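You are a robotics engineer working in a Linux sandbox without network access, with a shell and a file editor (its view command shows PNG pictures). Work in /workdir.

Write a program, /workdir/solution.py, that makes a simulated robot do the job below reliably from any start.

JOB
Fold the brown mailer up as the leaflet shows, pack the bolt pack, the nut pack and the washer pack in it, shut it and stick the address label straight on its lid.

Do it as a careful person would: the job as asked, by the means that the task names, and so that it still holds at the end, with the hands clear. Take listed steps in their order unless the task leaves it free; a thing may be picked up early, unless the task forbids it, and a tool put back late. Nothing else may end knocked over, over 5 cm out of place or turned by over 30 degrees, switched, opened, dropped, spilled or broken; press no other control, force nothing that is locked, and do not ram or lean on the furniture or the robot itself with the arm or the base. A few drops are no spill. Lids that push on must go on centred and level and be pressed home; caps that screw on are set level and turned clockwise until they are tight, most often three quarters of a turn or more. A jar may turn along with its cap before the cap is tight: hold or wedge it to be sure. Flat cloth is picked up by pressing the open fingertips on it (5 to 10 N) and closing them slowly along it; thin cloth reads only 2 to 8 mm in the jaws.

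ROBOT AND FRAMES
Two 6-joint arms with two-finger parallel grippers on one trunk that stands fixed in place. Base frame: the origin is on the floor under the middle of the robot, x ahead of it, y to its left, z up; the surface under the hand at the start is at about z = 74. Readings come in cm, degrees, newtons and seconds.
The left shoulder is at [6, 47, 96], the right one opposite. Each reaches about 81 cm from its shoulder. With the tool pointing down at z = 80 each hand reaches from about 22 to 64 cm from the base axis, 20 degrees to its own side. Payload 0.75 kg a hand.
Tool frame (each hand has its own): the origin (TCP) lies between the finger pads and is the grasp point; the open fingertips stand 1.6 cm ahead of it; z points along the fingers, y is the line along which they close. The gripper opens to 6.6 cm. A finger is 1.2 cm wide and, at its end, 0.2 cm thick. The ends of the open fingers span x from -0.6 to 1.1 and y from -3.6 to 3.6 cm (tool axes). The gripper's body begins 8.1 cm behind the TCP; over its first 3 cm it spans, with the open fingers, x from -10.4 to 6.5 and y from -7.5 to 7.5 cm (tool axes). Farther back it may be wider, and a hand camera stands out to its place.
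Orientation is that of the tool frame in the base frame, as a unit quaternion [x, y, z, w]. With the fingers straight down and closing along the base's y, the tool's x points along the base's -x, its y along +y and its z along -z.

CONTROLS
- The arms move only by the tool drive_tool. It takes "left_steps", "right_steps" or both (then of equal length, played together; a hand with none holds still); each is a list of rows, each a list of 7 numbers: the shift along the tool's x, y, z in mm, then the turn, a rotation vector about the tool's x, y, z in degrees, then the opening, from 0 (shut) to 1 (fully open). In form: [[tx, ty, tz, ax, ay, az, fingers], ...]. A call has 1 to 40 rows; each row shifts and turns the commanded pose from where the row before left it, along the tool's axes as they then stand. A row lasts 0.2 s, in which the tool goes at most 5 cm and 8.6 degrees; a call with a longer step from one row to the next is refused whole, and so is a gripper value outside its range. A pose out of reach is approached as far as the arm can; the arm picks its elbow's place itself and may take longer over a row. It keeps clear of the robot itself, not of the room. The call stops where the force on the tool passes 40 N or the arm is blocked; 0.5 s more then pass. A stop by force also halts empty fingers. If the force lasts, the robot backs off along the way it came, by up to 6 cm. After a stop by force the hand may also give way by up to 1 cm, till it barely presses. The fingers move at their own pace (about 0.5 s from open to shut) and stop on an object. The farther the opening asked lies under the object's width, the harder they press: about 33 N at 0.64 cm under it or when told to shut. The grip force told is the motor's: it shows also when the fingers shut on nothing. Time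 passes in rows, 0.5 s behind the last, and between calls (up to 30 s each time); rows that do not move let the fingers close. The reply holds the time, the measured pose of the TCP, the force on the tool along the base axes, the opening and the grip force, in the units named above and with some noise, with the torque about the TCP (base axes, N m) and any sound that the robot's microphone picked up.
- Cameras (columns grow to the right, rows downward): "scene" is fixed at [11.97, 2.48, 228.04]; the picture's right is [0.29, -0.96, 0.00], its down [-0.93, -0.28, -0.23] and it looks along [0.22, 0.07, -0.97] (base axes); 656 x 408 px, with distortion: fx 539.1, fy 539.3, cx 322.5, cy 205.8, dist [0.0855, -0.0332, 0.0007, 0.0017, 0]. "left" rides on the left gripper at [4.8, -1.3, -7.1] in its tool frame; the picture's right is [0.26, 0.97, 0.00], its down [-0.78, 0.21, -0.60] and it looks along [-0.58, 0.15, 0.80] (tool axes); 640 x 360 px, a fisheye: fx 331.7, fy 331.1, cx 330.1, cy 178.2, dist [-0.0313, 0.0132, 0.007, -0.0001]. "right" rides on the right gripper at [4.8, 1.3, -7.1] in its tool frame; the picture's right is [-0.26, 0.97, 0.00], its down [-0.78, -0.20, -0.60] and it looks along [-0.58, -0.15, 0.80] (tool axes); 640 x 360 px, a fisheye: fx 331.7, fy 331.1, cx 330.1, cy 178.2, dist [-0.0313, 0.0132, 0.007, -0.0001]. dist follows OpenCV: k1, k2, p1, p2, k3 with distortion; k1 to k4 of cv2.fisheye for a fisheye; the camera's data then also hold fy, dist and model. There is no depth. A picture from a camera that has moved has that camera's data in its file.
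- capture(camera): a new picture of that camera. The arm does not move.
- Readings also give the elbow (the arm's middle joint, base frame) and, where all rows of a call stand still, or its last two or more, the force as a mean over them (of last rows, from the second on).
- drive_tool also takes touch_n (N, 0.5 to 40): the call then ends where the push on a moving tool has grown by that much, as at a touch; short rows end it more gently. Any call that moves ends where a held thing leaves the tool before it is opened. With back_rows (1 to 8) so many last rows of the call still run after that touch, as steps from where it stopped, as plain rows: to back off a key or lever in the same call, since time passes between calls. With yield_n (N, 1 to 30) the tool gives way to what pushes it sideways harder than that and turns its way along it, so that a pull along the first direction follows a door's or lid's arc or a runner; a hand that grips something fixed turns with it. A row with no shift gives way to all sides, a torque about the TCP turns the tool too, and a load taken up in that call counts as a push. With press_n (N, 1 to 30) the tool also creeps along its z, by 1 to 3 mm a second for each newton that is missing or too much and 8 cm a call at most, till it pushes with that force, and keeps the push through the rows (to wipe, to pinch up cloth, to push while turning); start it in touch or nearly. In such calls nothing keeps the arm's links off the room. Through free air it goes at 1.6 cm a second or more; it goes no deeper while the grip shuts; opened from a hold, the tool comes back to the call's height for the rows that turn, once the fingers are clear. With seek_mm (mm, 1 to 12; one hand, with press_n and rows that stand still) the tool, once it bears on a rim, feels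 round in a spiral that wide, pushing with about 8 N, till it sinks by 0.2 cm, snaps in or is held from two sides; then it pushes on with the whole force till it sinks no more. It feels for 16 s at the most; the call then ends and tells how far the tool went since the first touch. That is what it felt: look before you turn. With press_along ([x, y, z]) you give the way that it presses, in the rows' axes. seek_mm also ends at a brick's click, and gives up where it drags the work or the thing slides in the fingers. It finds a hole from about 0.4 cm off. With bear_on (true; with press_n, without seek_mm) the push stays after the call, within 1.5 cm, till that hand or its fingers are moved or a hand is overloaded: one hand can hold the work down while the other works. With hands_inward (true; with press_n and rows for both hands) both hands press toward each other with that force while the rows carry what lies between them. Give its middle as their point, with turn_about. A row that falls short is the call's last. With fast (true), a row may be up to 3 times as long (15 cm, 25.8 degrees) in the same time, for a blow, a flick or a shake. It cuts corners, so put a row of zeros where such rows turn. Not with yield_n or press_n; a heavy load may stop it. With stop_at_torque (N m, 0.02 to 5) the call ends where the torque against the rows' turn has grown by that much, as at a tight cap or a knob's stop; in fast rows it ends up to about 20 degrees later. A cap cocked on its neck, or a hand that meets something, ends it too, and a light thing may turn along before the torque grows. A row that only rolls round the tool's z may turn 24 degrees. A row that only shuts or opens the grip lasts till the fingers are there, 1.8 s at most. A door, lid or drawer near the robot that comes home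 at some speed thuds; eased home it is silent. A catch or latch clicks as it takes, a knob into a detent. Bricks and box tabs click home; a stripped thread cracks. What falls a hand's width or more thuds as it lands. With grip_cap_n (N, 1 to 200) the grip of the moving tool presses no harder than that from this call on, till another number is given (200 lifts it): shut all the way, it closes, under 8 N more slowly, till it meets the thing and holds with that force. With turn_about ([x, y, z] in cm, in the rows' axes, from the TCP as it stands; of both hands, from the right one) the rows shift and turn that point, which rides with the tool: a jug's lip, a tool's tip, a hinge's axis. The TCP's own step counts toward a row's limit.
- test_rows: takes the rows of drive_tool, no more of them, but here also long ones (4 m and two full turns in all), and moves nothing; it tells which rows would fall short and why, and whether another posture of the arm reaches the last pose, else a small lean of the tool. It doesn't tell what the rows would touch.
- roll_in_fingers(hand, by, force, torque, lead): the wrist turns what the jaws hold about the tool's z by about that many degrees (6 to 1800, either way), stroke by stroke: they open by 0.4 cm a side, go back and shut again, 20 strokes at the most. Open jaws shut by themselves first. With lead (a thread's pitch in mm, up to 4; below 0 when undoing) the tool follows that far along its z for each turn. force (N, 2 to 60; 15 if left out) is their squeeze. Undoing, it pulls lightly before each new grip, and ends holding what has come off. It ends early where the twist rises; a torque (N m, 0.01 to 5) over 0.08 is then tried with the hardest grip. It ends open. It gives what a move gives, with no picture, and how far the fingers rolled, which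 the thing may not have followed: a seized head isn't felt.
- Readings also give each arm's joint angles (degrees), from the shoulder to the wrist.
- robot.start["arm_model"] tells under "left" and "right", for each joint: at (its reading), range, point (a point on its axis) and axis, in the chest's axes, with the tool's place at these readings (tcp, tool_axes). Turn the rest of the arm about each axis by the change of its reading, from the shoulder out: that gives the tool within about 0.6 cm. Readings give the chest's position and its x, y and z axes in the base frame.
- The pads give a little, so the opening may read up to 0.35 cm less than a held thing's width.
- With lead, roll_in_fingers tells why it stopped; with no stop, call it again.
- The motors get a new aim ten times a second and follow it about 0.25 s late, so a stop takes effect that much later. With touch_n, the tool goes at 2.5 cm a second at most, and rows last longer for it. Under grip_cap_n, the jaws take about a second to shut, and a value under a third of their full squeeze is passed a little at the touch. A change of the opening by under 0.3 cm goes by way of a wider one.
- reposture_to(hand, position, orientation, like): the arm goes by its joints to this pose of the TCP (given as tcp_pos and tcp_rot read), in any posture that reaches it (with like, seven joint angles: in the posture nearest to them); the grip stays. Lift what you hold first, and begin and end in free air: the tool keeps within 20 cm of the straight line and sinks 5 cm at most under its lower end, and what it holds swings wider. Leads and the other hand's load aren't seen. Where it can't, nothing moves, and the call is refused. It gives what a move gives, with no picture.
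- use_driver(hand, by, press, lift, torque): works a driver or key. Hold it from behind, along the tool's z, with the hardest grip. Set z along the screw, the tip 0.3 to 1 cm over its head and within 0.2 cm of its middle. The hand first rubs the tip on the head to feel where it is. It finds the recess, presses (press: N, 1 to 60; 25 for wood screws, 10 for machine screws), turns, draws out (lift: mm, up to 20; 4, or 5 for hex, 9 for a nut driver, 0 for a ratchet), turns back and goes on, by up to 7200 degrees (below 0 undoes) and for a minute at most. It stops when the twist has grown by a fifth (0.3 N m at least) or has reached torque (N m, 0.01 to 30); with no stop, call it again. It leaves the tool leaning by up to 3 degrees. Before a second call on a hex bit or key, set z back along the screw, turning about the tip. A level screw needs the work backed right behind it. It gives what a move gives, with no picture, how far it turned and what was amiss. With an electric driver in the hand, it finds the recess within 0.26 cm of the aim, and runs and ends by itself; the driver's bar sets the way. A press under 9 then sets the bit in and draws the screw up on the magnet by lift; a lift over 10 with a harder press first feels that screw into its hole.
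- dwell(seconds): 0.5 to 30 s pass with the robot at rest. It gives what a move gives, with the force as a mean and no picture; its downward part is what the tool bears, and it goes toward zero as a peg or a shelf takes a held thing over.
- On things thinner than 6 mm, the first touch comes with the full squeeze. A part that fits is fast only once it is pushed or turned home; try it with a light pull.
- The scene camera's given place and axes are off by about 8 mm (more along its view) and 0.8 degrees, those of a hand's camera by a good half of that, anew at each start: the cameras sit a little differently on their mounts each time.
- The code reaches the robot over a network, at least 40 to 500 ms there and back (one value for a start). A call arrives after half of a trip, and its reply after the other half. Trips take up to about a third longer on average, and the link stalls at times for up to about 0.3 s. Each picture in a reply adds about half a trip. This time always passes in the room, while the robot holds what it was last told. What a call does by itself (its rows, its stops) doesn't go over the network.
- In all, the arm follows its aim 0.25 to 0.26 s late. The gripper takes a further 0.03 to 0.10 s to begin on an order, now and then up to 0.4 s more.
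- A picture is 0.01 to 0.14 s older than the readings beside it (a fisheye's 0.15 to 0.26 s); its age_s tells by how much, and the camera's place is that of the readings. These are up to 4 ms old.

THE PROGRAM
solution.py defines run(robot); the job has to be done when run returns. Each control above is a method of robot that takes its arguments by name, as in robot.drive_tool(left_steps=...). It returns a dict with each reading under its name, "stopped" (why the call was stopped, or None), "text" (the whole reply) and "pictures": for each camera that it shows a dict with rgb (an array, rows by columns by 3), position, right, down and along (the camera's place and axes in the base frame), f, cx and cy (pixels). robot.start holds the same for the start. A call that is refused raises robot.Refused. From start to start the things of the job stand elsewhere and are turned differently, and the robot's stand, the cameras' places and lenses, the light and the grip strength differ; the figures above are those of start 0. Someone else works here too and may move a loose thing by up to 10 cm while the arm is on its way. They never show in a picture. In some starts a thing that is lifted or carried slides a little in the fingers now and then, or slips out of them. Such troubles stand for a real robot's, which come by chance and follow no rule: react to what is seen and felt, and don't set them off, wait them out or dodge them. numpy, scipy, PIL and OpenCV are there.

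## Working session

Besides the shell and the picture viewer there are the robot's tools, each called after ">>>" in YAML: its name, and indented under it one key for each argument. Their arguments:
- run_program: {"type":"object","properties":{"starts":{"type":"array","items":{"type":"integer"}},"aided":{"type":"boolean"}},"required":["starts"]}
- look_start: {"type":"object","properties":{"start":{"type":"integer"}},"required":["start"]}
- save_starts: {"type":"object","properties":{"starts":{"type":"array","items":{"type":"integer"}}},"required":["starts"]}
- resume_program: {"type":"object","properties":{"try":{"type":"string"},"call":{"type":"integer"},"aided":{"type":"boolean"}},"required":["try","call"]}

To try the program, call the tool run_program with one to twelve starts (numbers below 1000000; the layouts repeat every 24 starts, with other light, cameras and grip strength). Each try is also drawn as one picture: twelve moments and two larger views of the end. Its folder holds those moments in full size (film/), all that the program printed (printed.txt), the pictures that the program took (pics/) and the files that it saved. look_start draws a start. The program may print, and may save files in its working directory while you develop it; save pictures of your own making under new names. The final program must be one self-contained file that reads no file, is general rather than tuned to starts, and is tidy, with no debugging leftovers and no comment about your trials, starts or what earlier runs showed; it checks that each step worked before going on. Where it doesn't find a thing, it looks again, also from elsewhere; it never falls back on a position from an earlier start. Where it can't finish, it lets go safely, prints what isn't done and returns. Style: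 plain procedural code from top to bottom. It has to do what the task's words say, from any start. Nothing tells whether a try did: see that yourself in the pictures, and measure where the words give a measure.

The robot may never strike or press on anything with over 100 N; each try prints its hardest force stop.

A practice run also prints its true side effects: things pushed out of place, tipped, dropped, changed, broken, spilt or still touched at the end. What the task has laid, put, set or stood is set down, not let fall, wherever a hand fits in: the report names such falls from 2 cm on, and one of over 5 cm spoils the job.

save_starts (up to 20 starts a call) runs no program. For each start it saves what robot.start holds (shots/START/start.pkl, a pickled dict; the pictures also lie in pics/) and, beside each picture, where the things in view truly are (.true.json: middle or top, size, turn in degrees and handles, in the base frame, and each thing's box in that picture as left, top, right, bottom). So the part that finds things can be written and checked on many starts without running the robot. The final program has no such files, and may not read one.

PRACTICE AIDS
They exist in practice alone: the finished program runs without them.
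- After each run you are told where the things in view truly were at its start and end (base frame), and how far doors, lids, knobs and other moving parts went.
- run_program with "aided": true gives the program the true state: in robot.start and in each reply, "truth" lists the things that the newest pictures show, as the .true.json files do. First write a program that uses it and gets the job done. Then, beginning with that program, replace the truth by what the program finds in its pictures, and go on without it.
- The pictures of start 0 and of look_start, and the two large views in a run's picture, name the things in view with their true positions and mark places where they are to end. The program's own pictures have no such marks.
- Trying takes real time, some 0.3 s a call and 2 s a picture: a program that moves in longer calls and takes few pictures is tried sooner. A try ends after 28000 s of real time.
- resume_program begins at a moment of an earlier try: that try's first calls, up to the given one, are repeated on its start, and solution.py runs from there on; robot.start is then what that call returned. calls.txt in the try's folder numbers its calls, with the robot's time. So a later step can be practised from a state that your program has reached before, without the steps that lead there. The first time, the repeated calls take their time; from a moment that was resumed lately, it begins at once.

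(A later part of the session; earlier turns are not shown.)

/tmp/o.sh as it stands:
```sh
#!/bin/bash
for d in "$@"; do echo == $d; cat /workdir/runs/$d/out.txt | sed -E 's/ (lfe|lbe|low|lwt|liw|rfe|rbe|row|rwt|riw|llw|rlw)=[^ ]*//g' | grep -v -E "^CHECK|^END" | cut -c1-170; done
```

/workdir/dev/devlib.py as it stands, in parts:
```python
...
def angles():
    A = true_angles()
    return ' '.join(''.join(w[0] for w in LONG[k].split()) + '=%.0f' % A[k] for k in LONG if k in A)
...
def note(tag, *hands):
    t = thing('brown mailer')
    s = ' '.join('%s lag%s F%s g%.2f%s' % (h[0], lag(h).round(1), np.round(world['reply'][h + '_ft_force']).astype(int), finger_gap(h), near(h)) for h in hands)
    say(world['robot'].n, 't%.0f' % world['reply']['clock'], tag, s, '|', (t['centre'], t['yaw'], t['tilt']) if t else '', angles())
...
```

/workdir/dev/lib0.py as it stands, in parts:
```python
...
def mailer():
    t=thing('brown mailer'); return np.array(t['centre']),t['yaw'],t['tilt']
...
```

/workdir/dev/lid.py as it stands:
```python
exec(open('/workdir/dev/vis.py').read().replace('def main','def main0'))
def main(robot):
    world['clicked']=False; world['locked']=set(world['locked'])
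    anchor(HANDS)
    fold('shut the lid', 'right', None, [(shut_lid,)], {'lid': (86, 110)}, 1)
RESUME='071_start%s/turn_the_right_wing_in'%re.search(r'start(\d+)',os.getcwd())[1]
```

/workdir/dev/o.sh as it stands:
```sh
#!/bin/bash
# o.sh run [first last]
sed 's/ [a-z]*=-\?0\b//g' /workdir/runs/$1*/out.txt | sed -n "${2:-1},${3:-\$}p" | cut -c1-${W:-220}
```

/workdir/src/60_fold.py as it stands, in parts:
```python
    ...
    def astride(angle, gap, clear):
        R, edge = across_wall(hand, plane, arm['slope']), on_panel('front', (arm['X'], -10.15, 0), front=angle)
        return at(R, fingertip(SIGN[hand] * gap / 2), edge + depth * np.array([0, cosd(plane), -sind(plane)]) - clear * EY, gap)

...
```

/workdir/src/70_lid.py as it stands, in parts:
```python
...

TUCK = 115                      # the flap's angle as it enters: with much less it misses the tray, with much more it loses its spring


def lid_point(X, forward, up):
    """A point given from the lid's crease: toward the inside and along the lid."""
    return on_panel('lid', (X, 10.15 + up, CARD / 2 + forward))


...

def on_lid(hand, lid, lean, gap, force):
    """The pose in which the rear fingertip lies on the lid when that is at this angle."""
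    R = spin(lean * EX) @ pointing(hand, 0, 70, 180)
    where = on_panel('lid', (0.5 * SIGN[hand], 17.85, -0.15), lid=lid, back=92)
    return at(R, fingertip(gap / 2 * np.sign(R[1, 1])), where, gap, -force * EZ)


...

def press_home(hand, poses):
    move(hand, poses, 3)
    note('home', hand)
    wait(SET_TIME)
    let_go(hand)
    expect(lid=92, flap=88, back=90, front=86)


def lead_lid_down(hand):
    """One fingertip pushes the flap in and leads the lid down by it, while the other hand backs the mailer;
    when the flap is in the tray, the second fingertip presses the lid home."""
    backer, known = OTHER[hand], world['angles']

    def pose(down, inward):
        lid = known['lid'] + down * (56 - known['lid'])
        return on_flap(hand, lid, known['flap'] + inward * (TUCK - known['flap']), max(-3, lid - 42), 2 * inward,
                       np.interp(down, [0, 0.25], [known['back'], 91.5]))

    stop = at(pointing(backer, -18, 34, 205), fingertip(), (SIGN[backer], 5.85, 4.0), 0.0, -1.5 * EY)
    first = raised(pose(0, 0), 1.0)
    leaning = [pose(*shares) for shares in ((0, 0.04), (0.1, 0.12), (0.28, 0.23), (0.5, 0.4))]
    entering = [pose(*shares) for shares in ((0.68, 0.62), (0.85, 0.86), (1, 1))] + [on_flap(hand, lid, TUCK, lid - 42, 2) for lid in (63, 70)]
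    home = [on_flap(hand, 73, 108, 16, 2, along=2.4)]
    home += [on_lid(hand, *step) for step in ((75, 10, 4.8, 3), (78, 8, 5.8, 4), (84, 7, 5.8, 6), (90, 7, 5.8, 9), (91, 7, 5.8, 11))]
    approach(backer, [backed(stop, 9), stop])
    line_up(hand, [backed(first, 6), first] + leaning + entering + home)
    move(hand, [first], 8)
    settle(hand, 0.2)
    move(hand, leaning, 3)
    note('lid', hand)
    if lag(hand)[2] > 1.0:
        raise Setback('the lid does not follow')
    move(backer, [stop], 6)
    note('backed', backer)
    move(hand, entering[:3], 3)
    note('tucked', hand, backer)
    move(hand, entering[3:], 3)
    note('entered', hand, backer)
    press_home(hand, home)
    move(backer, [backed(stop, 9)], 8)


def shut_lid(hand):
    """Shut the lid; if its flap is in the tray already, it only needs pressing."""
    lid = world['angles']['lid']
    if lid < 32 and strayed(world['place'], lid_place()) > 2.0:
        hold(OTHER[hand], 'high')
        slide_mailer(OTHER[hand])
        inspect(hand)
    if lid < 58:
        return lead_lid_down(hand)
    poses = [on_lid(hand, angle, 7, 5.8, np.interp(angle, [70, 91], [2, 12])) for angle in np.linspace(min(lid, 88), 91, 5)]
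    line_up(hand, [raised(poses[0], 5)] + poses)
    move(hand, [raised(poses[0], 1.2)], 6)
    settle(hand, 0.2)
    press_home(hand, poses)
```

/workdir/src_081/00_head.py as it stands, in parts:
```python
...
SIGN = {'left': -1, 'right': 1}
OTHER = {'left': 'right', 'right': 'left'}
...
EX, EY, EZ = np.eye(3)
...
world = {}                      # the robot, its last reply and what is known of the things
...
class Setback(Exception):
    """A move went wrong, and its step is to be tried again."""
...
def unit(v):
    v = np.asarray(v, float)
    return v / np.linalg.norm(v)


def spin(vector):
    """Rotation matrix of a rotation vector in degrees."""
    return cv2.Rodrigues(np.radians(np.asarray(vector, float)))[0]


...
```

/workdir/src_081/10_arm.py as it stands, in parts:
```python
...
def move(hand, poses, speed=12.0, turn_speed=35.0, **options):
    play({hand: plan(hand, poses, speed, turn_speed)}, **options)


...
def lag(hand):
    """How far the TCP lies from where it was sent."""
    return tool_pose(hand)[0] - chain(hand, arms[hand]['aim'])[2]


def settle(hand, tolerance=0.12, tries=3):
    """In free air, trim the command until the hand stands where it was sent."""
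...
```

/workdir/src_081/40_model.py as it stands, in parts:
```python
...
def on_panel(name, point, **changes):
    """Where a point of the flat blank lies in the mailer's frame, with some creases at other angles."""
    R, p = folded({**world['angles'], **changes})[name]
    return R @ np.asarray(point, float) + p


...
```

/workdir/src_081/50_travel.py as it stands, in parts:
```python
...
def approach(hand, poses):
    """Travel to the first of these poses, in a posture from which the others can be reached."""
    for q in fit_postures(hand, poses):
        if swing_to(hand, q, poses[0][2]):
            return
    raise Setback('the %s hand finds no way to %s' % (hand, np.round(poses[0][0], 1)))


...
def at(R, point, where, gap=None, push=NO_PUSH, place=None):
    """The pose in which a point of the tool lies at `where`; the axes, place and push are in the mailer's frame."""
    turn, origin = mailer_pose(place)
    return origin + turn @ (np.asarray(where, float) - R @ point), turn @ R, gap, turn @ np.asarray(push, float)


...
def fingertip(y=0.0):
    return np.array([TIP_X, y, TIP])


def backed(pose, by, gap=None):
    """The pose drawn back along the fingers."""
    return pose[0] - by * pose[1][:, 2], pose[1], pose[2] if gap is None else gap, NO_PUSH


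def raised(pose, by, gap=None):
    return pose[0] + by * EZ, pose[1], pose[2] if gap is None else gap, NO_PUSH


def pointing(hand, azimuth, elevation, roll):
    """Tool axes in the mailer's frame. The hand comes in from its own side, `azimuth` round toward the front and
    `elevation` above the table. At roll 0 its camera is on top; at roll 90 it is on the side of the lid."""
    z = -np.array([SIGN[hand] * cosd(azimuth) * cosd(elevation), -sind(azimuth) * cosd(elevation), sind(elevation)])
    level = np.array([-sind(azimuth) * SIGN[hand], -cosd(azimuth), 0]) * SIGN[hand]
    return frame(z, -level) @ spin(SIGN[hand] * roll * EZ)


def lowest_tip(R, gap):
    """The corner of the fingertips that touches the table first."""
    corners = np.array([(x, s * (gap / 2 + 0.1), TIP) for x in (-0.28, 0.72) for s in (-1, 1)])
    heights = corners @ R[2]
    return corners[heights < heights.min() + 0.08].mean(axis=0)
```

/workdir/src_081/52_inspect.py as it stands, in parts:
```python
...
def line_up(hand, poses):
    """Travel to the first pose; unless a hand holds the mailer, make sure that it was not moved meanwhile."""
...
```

```bash
cd /workdir; python3 - <<'E'
p='src/70_lid.py'; s=open(p).read()
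a=s.index('def on_lid('); b=s.index('def press_home')
s=s[:a]+'''def astride(hand, slope, lean, finger, gap):
    """The orientation of fingers that straddle the flap's crease, and the lowest corner of the rear (1) or front (-1) fingertip."""
    R = spin(lean * EX) @ pointing(hand, 0, slope, 180)
    return R, lowest_tip(R, 0.0) * [1, 0, 1] + finger * gap / 2 * np.sign(R[1, 1]) * EY


def on_flap(hand, lid, flap, back, force):
    """The pose in which the front fingertip lies on the flap at these angles and pushes toward the lid's hinge.

    Lower down the fingers stand steeper, so that the wrist stays bent."""
    where = on_panel('flap', (0, 22.85, -0.05), lid=lid, flap=flap, back=back)
    return at(*astride(hand, np.interp(lid, [30, 56], [45, 70]), -3, -1, STRIDE), where, STRIDE, force * unit(lid_point(0, 0, 0) - where))


def on_lid(hand, lid, lean, gap, force, along=5.2):
    """The pose in which the rear fingertip presses on the lid when that is at this angle."""
    where = on_panel('lid', (0, 10.15 + along, -0.05), lid=lid, back=91.5)
    return at(*astride(hand, 70, lean, 1, gap), where, gap, -force * EZ)


'''+s[b:]
a=s.index('def lead_lid_down'); b=s.index('def shut_lid')
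s=s[:a]+'''def lead_lid_down(hand):
    """The front finger turns the flap in until it hangs straight down, and the rear one presses the lid down and home;
    the other hand backs the mailer."""
    backer, known = OTHER[hand], world['angles']

    def pose(down, inward):
        return on_flap(hand, known['lid'] + down * (56 - known['lid']), known['flap'] + inward * (TUCK - known['flap']),
                       np.interp(down, [0, 0.25], [known['back'], 91.5]), 2 * inward)

    stop = at(pointing(backer, -18, 34, 205), fingertip(), (SIGN[backer], 5.85, 4.0), 0.0, -1.5 * EY)
    first = raised(pose(0, 0), 1.0)
    leaning = [pose(*shares) for shares in ((0, 0.04), (0.1, 0.12), (0.28, 0.23), (0.55, 0.45))]
    entering = [pose(0.7, 0.63), pose(0.85, 0.84)] + [on_lid(hand, lid, lean, STRIDE, 3) for lid, lean in ((56, -5), (63, 0), (70, 3), (76, 6))]
    home = [on_lid(hand, lid, lean, 5.8, force) for lid, lean, force in ((78, 2, 4), (81, -2, 5), (86, -3, 8), (90, -3, 11), (91, -3, 13))]
    approach(backer, [backed(stop, 9), stop])
    line_up(hand, [backed(first, 6), first] + leaning + entering + home)
    move(hand, [first], 8)
    settle(hand, 0.2)
    move(hand, leaning, 3)
    note('lid', hand)
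    if lag(hand)[2] > 1.0:
        raise Setback('the lid does not follow')
    move(backer, [stop], 6)
    note('backed', backer)
    for step in entering:
        move(hand, [step], 3)
        note('tucked', hand, backer)
    press_home(hand, home)
    move(backer, [backed(stop, 9)], 8)


'''+s[b:]
s=s.replace("poses = [on_lid(hand, angle, 7, 5.8, np.interp(angle, [70, 91], [2, 12])) for angle in np.linspace(min(lid, 88), 91, 5)]","poses = [on_lid(hand, angle, 7, 5.8, np.interp(angle, [70, 91], [2, 12]), 7.7) for angle in np.linspace(min(lid, 88), 91, 5)]")
s=s.replace("it loses its spring\n","it loses its spring\nSTRIDE = 4.4                    # the opening of the fingers that straddle the flap's crease\n")
open(p,'w').write(s)
E
./mk.sh lid.py; sed -n 60,160p src/55_blank.py; cat src/10_arm.py | sed -n 100,240p
```

```text
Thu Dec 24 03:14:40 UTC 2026


def mark_label(label):
    world['label'] = label
    axes = spin(label[2] * EZ)
    world['obstacles']['feeder'] = (np.r_[label[:2], label[3] - 4] + axes @ [0, 4.6, 0], axes, np.array([6, 5.7, 3.7]))


def feeder_edge():
    """How far to the left the feeder reaches."""
    middle, axes, half = world['obstacles']['feeder']
    return middle[1] + np.abs(axes[1]) @ half


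# ---------------------------------------------------------------- sliding the blank to where both hands can work on it

def outline_at(place):
    return OUTLINE @ spin(place[2] * EZ)[:2, :2].T + place[:2]


def kept_clear(place):
    """The place, shifted so that the flat blank touches neither the leaflet nor the feeder."""
    corners = outline_at(place)
    foot, slant = world['leaflet']
    ahead = np.array([cosd(slant), sind(slant)])
    return place - [max(0, np.max((corners - foot[:2]) @ ahead) + 1.2), min(0, corners[:, 1].min() - feeder_edge() - 1.5), 0]


def first_place():
    """Where the front and the back wall are raised: the nearer the leaflet, the more the blank is turned to keep the right wrist off the trunk."""
    for turn in np.arange(0, 36, 5.0):
        place = kept_clear(np.array([41.5 - 0.2 * turn, 0.3 - 0.08 * turn, turn - 90]))
        if place[0] > 41 - 0.27 * turn:
            break
    return place


def tray_place(side):
    """Where this side of the tray is folded."""
    x = np.clip(world['leaflet'][0][0] - 15, 43.7, 44.5)
    return np.array([x, max(3.0, feeder_edge() + 32), -90.0] if side == 'right' else [45.0, -0.5, -90.0])


def lid_place():
    return np.array([41.5, max(2.0, feeder_edge() + 26), -90.0])


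HANDHOLDS = [((-16.6, 0), (16.6, 0)), ((0, -7.4), (0, 22.2)), ((-10.4, -7.6), (9.4, 16)), ((10.4, -7.6), (-9.4, 16)), ((0, -2), (0, 21.5))]


def sliding_way(goal):
    """Places through which the blank turns about its middle and moves to the goal."""
    first, middle = world['place'], np.array([0, 4.0, 0])
    turn = wrap(goal[2] - first[2])
    ends = [place[:2] + (spin(place[2] * EZ) @ middle)[:2] for place in (first, goal)]
    way = [first]
    for k in np.linspace(0, 1, 3 + int(max(abs(turn) / 10, np.linalg.norm(ends[1] - ends[0]) / 3)))[1:]:
        yaw = first[2] + k * turn
        way.append(kept_clear(np.r_[ends[0] + min(1, k * max(1, abs(turn) / 50)) * (ends[1] - ends[0]) - (spin(yaw * EZ) @ middle)[:2], yaw]))
    return way


def stroke(hand, spot, way):
    """Poses and postures in which the shut fingertips press on a spot of the blank and follow it, as far as they can."""
    tips = [mailer_pose(place)[1] + mailer_pose(place)[0] @ (*spot, CARD) for place in way]
    out = unit((tips[0] - arms[hand]['points'][0]) * [1, 1, 0])
    best = []
    for z in (-EZ, 0.3 * out - EZ, 0.6 * out - EZ, -0.2 * EX - EZ):
        R, steps = frame(z, np.cross(EZ, out)), []
        for tip, last in zip(tips, tips[:1] + tips):
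            p = tip - R @ lowest_tip(R, 0.0)
            q = solve(hand, p, R, steps[-1][1] if steps else home(hand))
            if q is None or q[2] < 36 or q[4] < 12 or tip[0] < world['table edge'] + 1 or not clear_of_obstacles(hand, q, 0.0):
                break
            steps.append(((p, R, 0.0, 6 * (tip - last) / (np.linalg.norm(tip - last) + 0.2) - 8 * EZ), q))
        best = max(best, steps, key=len)
    return best


def slide_blank(goal):
    """Press both hands on the blank and take it as far toward the goal as one stroke can."""
    way, best = sliding_way(goal), []
    for pair in HANDHOLDS + [pair[::-1] for pair in HANDHOLDS]:
        steps = []
        for (left, left_q), (right, right_q) in zip(*(stroke(hand, spot, way) for hand, spot in zip(HANDS, pair))):
            if left[0][1] < right[0][1] + 6 or arms_apart(left_q, right_q) < 3:
                break
            steps.append(dict(left=left, right=right))
        best = max(best, steps, key=len)
    if len(best) < 2:
        raise Setback('the hands cannot slide the blank')
    say('stroke', len(best), len(way), best[0]['left'][0], best[0]['right'][0])
    approach('left', [raised(best[0]['left'], 4)] + [step['left'] for step in best])
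    line_up('right', [raised(best[0]['right'], 4)] + [step['right'] for step in best])
    together([{hand: raised(best[0][hand], 0.7) for hand in HANDS}, best[0]], 5)
    note('on', *HANDS)
    together(best[1:] + best[-1:], 8)
    note('slid', *HANDS)
    world['place'] = way[len(best) - 1]
    together([{hand: raised(best[-1][hand], height) for hand in HANDS} for height in (0.6, 6)], 7)
    go_home('right')
        for stop in ((before['aim'] + q) / 2, q):
            reposture(hand, stop, splits - 1)


def anchor(hands):
    """Send the arms to the commanded poses that are on record, so that the record is exact."""
    hands = list(hands)
    for _ in range(8):
        hand = hands.pop(0)
        p, R = arms[hand]['command']
        like = np.insert(arms[hand]['aim'] - arms[hand]['offsets'], 2, 0.0)
        world['reply'] = world['robot'].reposture_to(hand=hand, position=p.tolist(), orientation=Rotation.from_matrix(R).as_quat().tolist(),
                                                     like=like.tolist())
        if 'left the tool' in (world['reply']['stopped'] or ''):
            hands = [hand, OTHER[hand]]
        elif world['reply']['stopped'] or not hands:
            break
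    take_stock()


def take_stock():
    """After a move that was cut short, guess the commanded poses from the readings."""
    reply = world['reply']
    short = [hand for hand in HANDS if reply['stopped'] or hand + ' hand out of reach' in reply['text']]
    for hand in short:
        q = read_joints(hand)
        arms[hand].update(command=chain(hand, q - sag(hand, q))[2:], aim=joints(hand), lead=np.zeros(6), bias=np.zeros(6),
                          push=np.zeros(3))
    if reply['stopped']:
        raise Setback(reply['stopped'])


def give(hand, q, push):
    """How far past q each joint must be sent for the fingertips to push with this force."""
    points, axes, p, R = chain(hand, q)
    return GIVE * (np.cross(axes, p + TIP * R[:, 2] - points) @ push) / 100


def rows_for(hand, route):
    """Rows that take the hand through these (true joint angles, opening, push), allowing for sag and friction,
    and the arm's record after each of them."""
    arm = arms[hand]
    rows, states = [], []
    for q, opening, push in route:
        change = q - arm['aim']
        arm['lead'] = np.clip(arm['lead'] + 12 * change * FRICTION, -FRICTION, FRICTION)
        goal_p, goal_R = chain(hand, q - arm['offsets'] + arm['lead'] + arm['bias'] + give(hand, q, push) - sag(hand, q))[2:]
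        p, R = arm['command']
        shift, turn = R.T @ (goal_p - p), spin_of(R.T @ goal_R)
        shift *= min(1.0, 4.9 / (np.linalg.norm(shift) + 1e-9))
        turn *= min(1.0, 8.4 / (np.linalg.norm(turn) + 1e-9))
        rows.append([*(10 * shift).tolist(), *turn.tolist(), float(np.clip(opening, 0, 1))])
        arm.update(command=(p + R @ shift, R @ spin(turn)), aim=q, opening=opening, push=push)
        states.append(dict(arm))
    return rows, states


def play(routes, **options):
    """Play a route for one hand or for both.

    Card that loses touch with a finger ends a call too; the route then goes on, and the caller checks the grip."""
    length = max(len(route) for route in routes.values())
    routes = {hand: route + route[-1:] * (length - len(route)) for hand, route in routes.items()}
    done = 0
    while done < length:
        played = {hand: rows_for(hand, route[done:done + 40]) for hand, route in routes.items()}
        world['reply'] = world['robot'].drive_tool(**{hand + '_steps': rows for hand, (rows, _) in played.items()}, **options)
        world['clicked'] |= 'heard: click' in world['reply']['text']
        lost = re.search(r'in row (\d+).*left the tool', world['reply']['text'])
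        count = int(lost[1]) if lost else 40
        if lost:
            for hand, (_, states) in played.items():
                arms[hand].update(states[min(count, len(states)) - 1])
            anchor(HANDS)
        else:
            take_stock()
        done += count


def plan(hand, poses, speed=12.0, turn_speed=35.0, start=None):
    """A route along straight lines through the poses (TCP, axes, gap or None, push), at cm/s and degrees/s."""
    q, opening, push = start or standing(hand)
    route = []
    for goal_p, goal_R, gap, goal_push in poses:
        p, R = chain(hand, q)[2:]
        turn = spin_of(R.T @ goal_R)
        first_opening, goal_opening = opening, opening if gap is None else gap / FULL_GAP
        first_push = push
        count = int(np.ceil(max(np.linalg.norm(goal_p - p) / speed, np.linalg.norm(turn) / turn_speed,
                                np.linalg.norm(goal_push - push) / 20, 0.1) / 0.2 - 0.01))
        for k in np.arange(1, count + 1) / count:
            last, q = q, solve(hand, p + k * (goal_p - p), R @ spin(k * turn), q)
            if q is None or np.abs(q - last).max() > 45:
                raise Setback('the %s hand cannot reach %s' % (hand, np.round(goal_p, 1)))
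            opening, push = first_opening + k * (goal_opening - first_opening), first_push + k * (goal_push - first_push)
            route.append((q, opening, push))
    return route


def standing(hand):
    return arms[hand]['aim'], arms[hand]['opening'], arms[hand]['push']


def move(hand, poses, speed=12.0, turn_speed=35.0, **options):
    play({hand: plan(hand, poses, speed, turn_speed)}, **options)


def together(steps, speed):
    """Move both hands in step; each step holds a pose for either hand."""
    routes = {hand: [standing(hand)] for hand in HANDS}
    for step in steps:
        ways = {hand: np.linalg.norm(step[hand][0] - chain(hand, routes[hand][-1][0])[2]) + 1e-3 for hand in HANDS}
        seconds = max(0.4, *(way / speed for way in ways.values()))
        parts = {hand: plan(hand, [step[hand]], ways[hand] / seconds, start=routes[hand][-1]) for hand in HANDS}
        for hand, part in parts.items():
            routes[hand] += part + part[-1:] * (max(map(len, parts.values())) - len(part))
    play({hand: route[1:] for hand, route in routes.items()})


def wait(seconds):
    world['reply'] = world['robot'].dwell(seconds=seconds)


def lag(hand):
    """How far the TCP lies from where it was sent."""
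    return tool_pose(hand)[0] - chain(hand, arms[hand]['aim'])[2]


def settle(hand, tolerance=0.12, tries=3):
    """In free air, trim the command until the hand stands where it was sent."""
    arm = arms[hand]
    for _ in range(tries):
        if np.linalg.norm(lag(hand)) < tolerance:
            return
        error = arm['aim'] - joints(hand)
        lead = np.clip(arm['lead'] + 12 * error * FRICTION, -FRICTION, FRICTION)
        arm['bias'] = np.clip(arm['bias'] + np.where(lead * arm['lead'] > 0, 0.8, 0.4) * error, -2, 2)
        arm['lead'] = lead
        play({hand: [standing(hand)] * 2})
```

>>> resume_program:
  try: "071_start107"
  call: 465
  aided: true

```text
start 107: the program ran to its end; ended at 955 s after 49 calls; force stops 0; side effects: none; picture: runs/083_start107/film.png
truly, at the start (base frame, cm): brown mailer middle [30.1, 2.2, 74.1], turned -82.0 degrees; bolt pack middle [46.0, 26.0, 75.0], turned 56.0 degrees; brown mailer inside top [30.5, 2.3, 74.3], turned -82.0 degrees; nut pack middle [60.7, 34.5, 74.9], turned 49.0 degrees; washer pack middle [49.6, 16.9, 74.9], turned -40.0 degrees; address label middle [43.7, -35.5, 81.5], turned -99.0 degrees; brown mailer right back ear middle [39.0, -7.1, 74.1], turned to 0.0 degrees (shut 90.0, open 0.0); brown mailer right outer wall middle [31.7, -8.8, 74.1], turned to -0.0 degrees (shut 90.0, open 0.0); brown mailer right wall top middle [32.1, -11.6, 74.1], turned to -0.0 degrees (shut 90.0, open 0.0); brown mailer back wall middle [37.7, 3.3, 74.1], turned to -0.0 degrees (shut 90.0, open 0.0); brown mailer right inner wall middle [32.5, -14.3, 74.1], turned to 0.0 degrees (shut 90.0, open 0.0); brown mailer right lid wing middle [46.5, -4.7, 74.1], turned to 0.0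 degrees (shut 90.0, open 0.0); brown mailer right front ear middle [24.1, -9.2, 74.1], turned to -0.0 degrees (shut 90.0, open 0.0); brown mailer lid middle [45.1, 4.4, 74.1], turned to -0.0 degrees (shut 90.0, open 0.0); brown mailer front wall middle [22.5, 1.1, 74.1], turned to 0.0 degrees (shut 90.0, open 0.0); brown mailer left back ear middle [36.0, 13.7, 74.1], turned to 0.0 degrees (shut 90.0, open 0.0)
truly, at the end (base frame, cm): brown mailer middle [43.0, 1.9, 74.1], turned -87.0 degrees; address label middle [43.7, -35.5, 81.5], turned -99.0 degrees; brown mailer left lid wing middle [42.5, 9.2, 80.9], turned to 95.7 degrees (shut 90.0, open 0.0); brown mailer left wall top middle [42.6, 10.2, 79.1], turned to 94.3 degrees (shut 90.0, open 0.0); brown mailer left outer wall middle [42.6, 10.5, 76.7], turned to 89.5 degrees (shut 90.0, open 0.0); brown mailer lid middle [44.0, 2.0, 82.2], turned to 50.7 degrees (shut 90.0, open 0.0); brown mailer back wall middle [48.0, 2.2, 76.7], turned to 91.5 degrees (shut 90.0, open 0.0); brown mailer tuck flap middle [38.1, 1.7, 84.5], turned to 59.2 degrees (shut 90.0, open 0.0); brown mailer front wall middle [37.8, 1.7, 76.6], turned to 90.4 degrees (shut 90.0, open 0.0); brown mailer right lid wing middle [43.2, -5.3, 80.9], turned to 96.5 degrees (shut 90.0, open 0.0); brown mailer right wall top middle [43.4, -6.3, 79.1], turned to 94.6 degrees (shut 90.0, open 0.0); brown mailer right inner wall middle [43.3, -5.9, 76.7], turned to 84.6 degrees (shut 90.0, open 0.0); brown mailer right outer wall middle [43.4, -6.6, 76.7], turned to 89.5 degrees (shut 90.0, open 0.0); leaflet middle [69.3, -14.0, 87.3], turned -95.0 degrees; label feeder middle [48.2, -36.2, 77.7], turned -99.0 degrees
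truly, parts that move: brown mailer right back ear turns from 90 (shut) to 0 (open) degrees: 0 at the start, 0 to 0 on the way, 0 at the end; brown mailer right outer wall turns from 90 (shut) to 0 (open) degrees: -0 at the start, -0 to 89.5 on the way, 89.5 at the end; brown mailer right wall top turns from 90 (shut) to 0 (open) degrees: -0 at the start, -0 to 94.6 on the way, 94.6 at the end; brown mailer back wall turns from 90 (shut) to 0 (open) degrees: -0 at the start, -0 to 91.6 on the way, 91.5 at the end; brown mailer right inner wall turns from 90 (shut) to 0 (open) degrees: 0 at the start, 0 to 84.6 on the way, 84.6 at the end; brown mailer right lid wing turns from 90 (shut) to 0 (open) degrees: 0 at the start, 0 to 96.7 on the way, 96.5 at the end; brown mailer right front ear turns from 90 (shut) to 0 (open) degrees: -0 at the start, -0 to -0 on the way, -0 at the end; brown mailer lid turns from 90 (shut) to 0 (open) degrees: -0 at the start, -0.8 to 85.5 on the way, 50.7 at the end
```

```bash
cd /workdir; /tmp/o.sh $(ls runs|tail -1)
```

```text
== 083_start107
   line 476 [ 43.1   1.7 -88.7] q0.50 err[-0.2 -0.2  0.2] {'back': (85, 85), 'lid': (0, -1)}
   inspect 481 [ 43.    1.9 -89.8] q0.94 err[-0.2 -0.  -1. ] {'back': (85, 85), 'lid': (0, -1)}
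489 t912 lid r lag[ 0.7 -0.1  0.8] F[9 7 2] g4.44 | ([43.7, 2.1, 74.1], -89.0, 0) bw=92 l=18 tf=92
490 t914 backed l lag[0.1 0.2 0.3] F[-11   9   6] g0.00 BODY lid 0.4 | ([43.5, 2.0, 74.1], -88.0, 0) fw=90 bw=92 l=19 tf=93
491 t916 tucked r lag[0.6 0.  0.9] F[-6 -7  4] g4.44 l lag[0.1 0.1 0.2] F[-11   8   4] g0.00 | ([43.4, 2.0, 74.1], -88.0, 0) bw=92 l=26 tf=99
492 t917 tucked r lag[0.8 0.  1.1] F[-4 -6  5] g4.40 l lag[0.1 0.  0.2] F[-10   8   4] g0.00 | ([43.4, 2.0, 74.1], -88.0, 0) fw=90 bw=92 l=34 tf=110
493 t918 tucked r lag[0.5 0.1 0.9] F[-8 -8  5] g4.48 l lag[ 0.1 -0.   0.2] F[-8  6  4] g0.00 | ([43.4, 2.0, 74.1], -88.0, 0) fw=90 bw=92 l=42 tf=118
494 t920 tucked r lag[0.5 0.1 0.8] F[10  9  2] g4.48 l lag[ 0.1 -0.   0.2] F[-9  8  4] g0.00 | ([43.4, 2.0, 74.1], -88.0, 0) fw=90 bw=92 l=50 tf=120
495 t921 tucked r lag[0.5 0.1 1. ] F[9 8 3] g4.48 l lag[ 0.1 -0.   0.2] F[-7  7  3] g0.00 | ([43.4, 2.0, 74.1], -88.0, 0) fw=90 bw=92 l=56 tf=120
496 t922 tucked r lag[0.3 0.1 0.9] F[6 5 5] g4.48 l lag[ 0.1 -0.1  0.2] F[-7  7  3] g0.00 | ([43.4, 2.0, 74.1], -88.0, 0) fw=90 bw=92 l=63 tf=119
497 t924 home r lag[0.2 0.1 0.3] F[ 1  2 17] g5.74 | ([43.2, 1.9, 74.1], -88.0, 0) fw=90 bw=92 l=85 tf=48
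   inspect 508 [ 42.2   1.8 -86.2] q0.66 err[-0.4  0.1  0.9] {'lid': (50, 51), 'back': (91, 92)}
   inspect 511 [ 42.2   1.6 -86.6] q0.65 err[-0.4 -0.1  0.4] {'lid': (50, 51), 'back': (91, 92)}
   inspect 514 [ 42.2   1.7 -86.8] q0.74 err[-0.3 -0.1  0.2] {'lid': (51, 51), 'back': (91, 92)}
NOT DONE shut the lid
FAILED GiveUp('could not shut the lid') 
```

```bash
cd /workdir; python3 - <<'E'
p='src/70_lid.py'; s=open(p).read()
s=s.replace("along=5.2)","along=5.35)")
s=s.replace("""    entering = [pose(0.7, 0.63), pose(0.85, 0.84)] + [on_lid(hand, lid, lean, STRIDE, 3) for lid, lean in ((56, -5), (63, 0), (70, 3), (76, 6))]
    home = [on_lid(hand, lid, lean, 5.8, force) for lid, lean, force in ((78, 2, 4), (81, -2, 5), (86, -3, 8), (90, -3, 11), (91, -3, 13))]
""","""    entering = [pose(0.7, 0.63), pose(0.85, 0.84)]
    entering += [on_lid(hand, lid, lean, STRIDE, 8) for lid, lean in ((56, -5), (63, 0), (70, 2), (77, 2), (84, 0))]
    home = [on_lid(hand, lid, -3, 5.8, force) for lid, force in ((86, 10), (89, 13), (91, 16))]
""")
s=s.replace("""    return at(*astride(hand, np.interp(lid, [30, 56], [45, 70]), -3, -1, STRIDE), where, STRIDE, force * unit(lid_point(0, 0, 0) - where))""",
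"""    return at(*astride(hand, np.interp(lid, [30, 56], [45, 70]), -3, -1, STRIDE), where, STRIDE, -force * EZ)""")
s=s.replace("lies on the flap at these angles and pushes toward the lid's hinge.","presses on the flap at these angles.")
s=s.replace("91.5]), 2 * inward)","91.5]), 7 * inward)")
open(p,'w').write(s)
E
./mk.sh lid.py; grep -n "GIVE\|FRICTION" src/00_head.py src/10_arm.py | head
```

```text
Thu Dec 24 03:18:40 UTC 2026
src/00_head.py:23:FRICTION = np.array([0.14, 0.62, 0.34, 0.06, 0.04, 0.22])     # dead band of each joint
src/00_head.py:24:GIVE = np.array([1.0, 0.25, 0.22, 1.5, 0.5, 3.0])             # of each joint per N m of load
src/10_arm.py:91:    lead = np.clip(12 * (q - joints(hand)) * FRICTION, -FRICTION, FRICTION)
src/10_arm.py:135:    return GIVE * (np.cross(axes, p + TIP * R[:, 2] - points) @ push) / 100
src/10_arm.py:145:        arm['lead'] = np.clip(arm['lead'] + 12 * change * FRICTION, -FRICTION, FRICTION)
src/10_arm.py:235:        lead = np.clip(arm['lead'] + 12 * error * FRICTION, -FRICTION, FRICTION)
```

>>> resume_program:
  try: "071_start107"
  call: 465
  aided: true

```text
start 107: the program ran to its end; ended at 942 s after 42 calls; force stops 0; side effects: none; picture: runs/084_start107/film.png
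truly, at the start (base frame, cm): brown mailer middle [30.1, 2.2, 74.1], turned -82.0 degrees; bolt pack middle [46.0, 26.0, 75.0], turned 56.0 degrees; brown mailer inside top [30.5, 2.3, 74.3], turned -82.0 degrees; nut pack middle [60.7, 34.5, 74.9], turned 49.0 degrees; washer pack middle [49.6, 16.9, 74.9], turned -40.0 degrees; address label middle [43.7, -35.5, 81.5], turned -99.0 degrees; brown mailer right back ear middle [39.0, -7.1, 74.1], turned to 0.0 degrees (shut 90.0, open 0.0); brown mailer right outer wall middle [31.7, -8.8, 74.1], turned to -0.0 degrees (shut 90.0, open 0.0); brown mailer right wall top middle [32.1, -11.6, 74.1], turned to -0.0 degrees (shut 90.0, open 0.0); brown mailer back wall middle [37.7, 3.3, 74.1], turned to -0.0 degrees (shut 90.0, open 0.0); brown mailer right inner wall middle [32.5, -14.3, 74.1], turned to 0.0 degrees (shut 90.0, open 0.0); brown mailer right lid wing middle [46.5, -4.7, 74.1], turned to 0.0 degrees (shut 90.0, open 0.0); brown mailer right front ear middle [24.1, -9.2, 74.1], turned to -0.0 degrees (shut 90.0, open 0.0); brown mailer lid middle [45.1, 4.4, 74.1], turned to -0.0 degrees (shut 90.0, open 0.0); brown mailer front wall middle [22.5, 1.1, 74.1], turned to 0.0 degrees (shut 90.0, open 0.0); brown mailer left back ear middle [36.0, 13.7, 74.1], turned to 0.0 degrees (shut 90.0, open 0.0)
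truly, at the end (base frame, cm): brown mailer middle [43.0, 2.0, 74.1], turned -88.0 degrees; address label middle [43.7, -35.5, 81.5], turned -99.0 degrees; brown mailer left wall top middle [42.7, 10.3, 79.1], turned to 94.4 degrees (shut 90.0, open 0.0); brown mailer left lid wing middle [42.8, 9.3, 77.1], turned to 95.7 degrees (shut 90.0, open 0.0); brown mailer left outer wall middle [42.7, 10.6, 76.7], turned to 89.5 degrees (shut 90.0, open 0.0); brown mailer left inner wall middle [42.7, 9.9, 76.7], turned to 84.7 degrees (shut 90.0, open 0.0); brown mailer back wall middle [48.1, 2.2, 76.7], turned to 91.1 degrees (shut 90.0, open 0.0); brown mailer lid middle [43.1, 2.0, 78.9], turned to 91.5 degrees (shut 90.0, open 0.0); brown mailer right wall top middle [43.4, -6.3, 79.1], turned to 94.6 degrees (shut 90.0, open 0.0); brown mailer right lid wing middle [43.4, -5.2, 77.1], turned to 96.6 degrees (shut 90.0, open 0.0); brown mailer right outer wall middle [43.4, -6.6, 76.7], turned to 89.5 degrees (shut 90.0, open 0.0); brown mailer right inner wall middle [43.4, -5.9, 76.7], turned to 84.6 degrees (shut 90.0, open 0.0); brown mailer tuck flap middle [38.2, 1.8, 76.5], turned to 87.9 degrees (shut 90.0, open 0.0); brown mailer front wall middle [37.8, 1.8, 76.6], turned to 88.8 degrees (shut 90.0, open 0.0); leaflet middle [69.3, -14.0, 87.3], turned -95.0 degrees; label feeder middle [48.2, -36.2, 77.7], turned -99.0 degrees
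truly, parts that move: brown mailer right back ear turns from 90 (shut) to 0 (open) degrees: 0 at the start, 0 to 0 on the way, 0 at the end; brown mailer right outer wall turns from 90 (shut) to 0 (open) degrees: -0 at the start, -0 to 89.5 on the way, 89.5 at the end; brown mailer right wall top turns from 90 (shut) to 0 (open) degrees: -0 at the start, -0 to 94.6 on the way, 94.6 at the end; brown mailer back wall turns from 90 (shut) to 0 (open) degrees: -0 at the start, -0 to 91.6 on the way, 91.1 at the end; brown mailer right inner wall turns from 90 (shut) to 0 (open) degrees: 0 at the start, 0 to 84.6 on the way, 84.6 at the end; brown mailer right lid wing turns from 90 (shut) to 0 (open) degrees: 0 at the start, 0 to 96.7 on the way, 96.6 at the end; brown mailer right front ear turns from 90 (shut) to 0 (open) degrees: -0 at the start, -0 to -0 on the way, -0 at the end; brown mailer lid turns from 90 (shut) to 0 (open) degrees: -0 at the start, -0.8 to 91.6 on the way, 91.5 at the end
```

```bash
cd /workdir; /tmp/o.sh $(ls runs|tail -1)
```

```text
== 084_start107
   line 476 [ 43.1   1.7 -89.3] q0.43 err[-0.2 -0.2 -0.3] {'back': (85, 85), 'lid': (0, -1)}
   inspect 481 [ 43.    1.9 -89.7] q0.94 err[-0.3 -0.  -0.8] {'back': (85, 85), 'lid': (0, -1)}
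487 t910 lid r lag[ 0.4 -0.2 -0.1] F[10  6  2] g4.44 | ([43.7, 2.1, 74.1], -89.0, 0) bw=92 l=23 tf=96
488 t912 backed l lag[0.3 0.3 0.4] F[-10   9   6] g0.00 | ([43.6, 2.0, 74.1], -90.0, 0) bw=92 l=23 tf=97
489 t914 tucked r lag[ 0.  -0.  -0.3] F[-5 -5  5] g4.74 l lag[0.2 0.2 0.4] F[-9  8  5] g0.00 | ([43.6, 2.0, 74.1], -90.0, 0) fw=90 bw=92 l=37 tf=98
490 t916 tucked r lag[-0.1 -0.  -0.3] F[-8 -9  5] g4.77 l lag[0.1 0.1 0.3] F[-9  7  4] g0.00 | ([43.4, 2.0, 74.1], -90.0, 0) fw=90 bw=92 l=49 tf=105
491 t917 tucked r lag[-0.5  0.  -0.5] F[-12 -11   8] g4.51 l lag[0.1 0.  0.3] F[-8  6  3] g0.00 | ([43.4, 2.0, 74.1], -90.0, 0) fw=90 bw=92 l=60 tf=109
492 t918 tucked r lag[-0.5  0.  -0.5] F[6 8 3] g4.55 l lag[0.1 0.  0.3] F[-8  7  4] g0.00 | ([43.4, 2.0, 74.1], -90.0, 0) fw=90 bw=92 l=68 tf=106
493 t919 tucked r lag[-0.4  0.  -0.4] F[5 6 5] g4.59 l lag[0.1 0.  0.3] F[-7  6  4] g0.00 | ([43.4, 2.0, 74.1], -90.0, 0) fw=90 bw=92 l=74 tf=104
494 t920 tucked r lag[-0.3  0.  -0.4] F[-2  0 10] g4.66 l lag[ 0.1 -0.   0.3] F[-6  6  3] g0.00 | ([43.4, 2.0, 74.1], -90.0, 0) fw=90 bw=92 l=80 tf=98
495 t922 tucked r lag[-0.4 -0.  -0.8] F[-8 -6  6] g4.40 l lag[ 0.1 -0.1  0.3] F[-6  6  3] g0.00 | ([43.4, 2.0, 74.1], -90.0, 0) fw=89 bw=92 l=91 tf=88
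496 t923 home r lag[-0.1  0.  -0.2] F[ 2  3 20] g5.74 | ([43.4, 2.0, 74.1], -89.0, 0) fw=89 bw=91 l=92 tf=88
   inspect 507 [ 42.3   1.9 -87.3] q0.96 err[-0.3  0.1  0.5] {'lid': (90, 92), 'back': (91, 91)}
507 t941 DONE shut the lid  | ([43.0, 2.0, 74.1], -88.0, 0) bw=91 l=92
```

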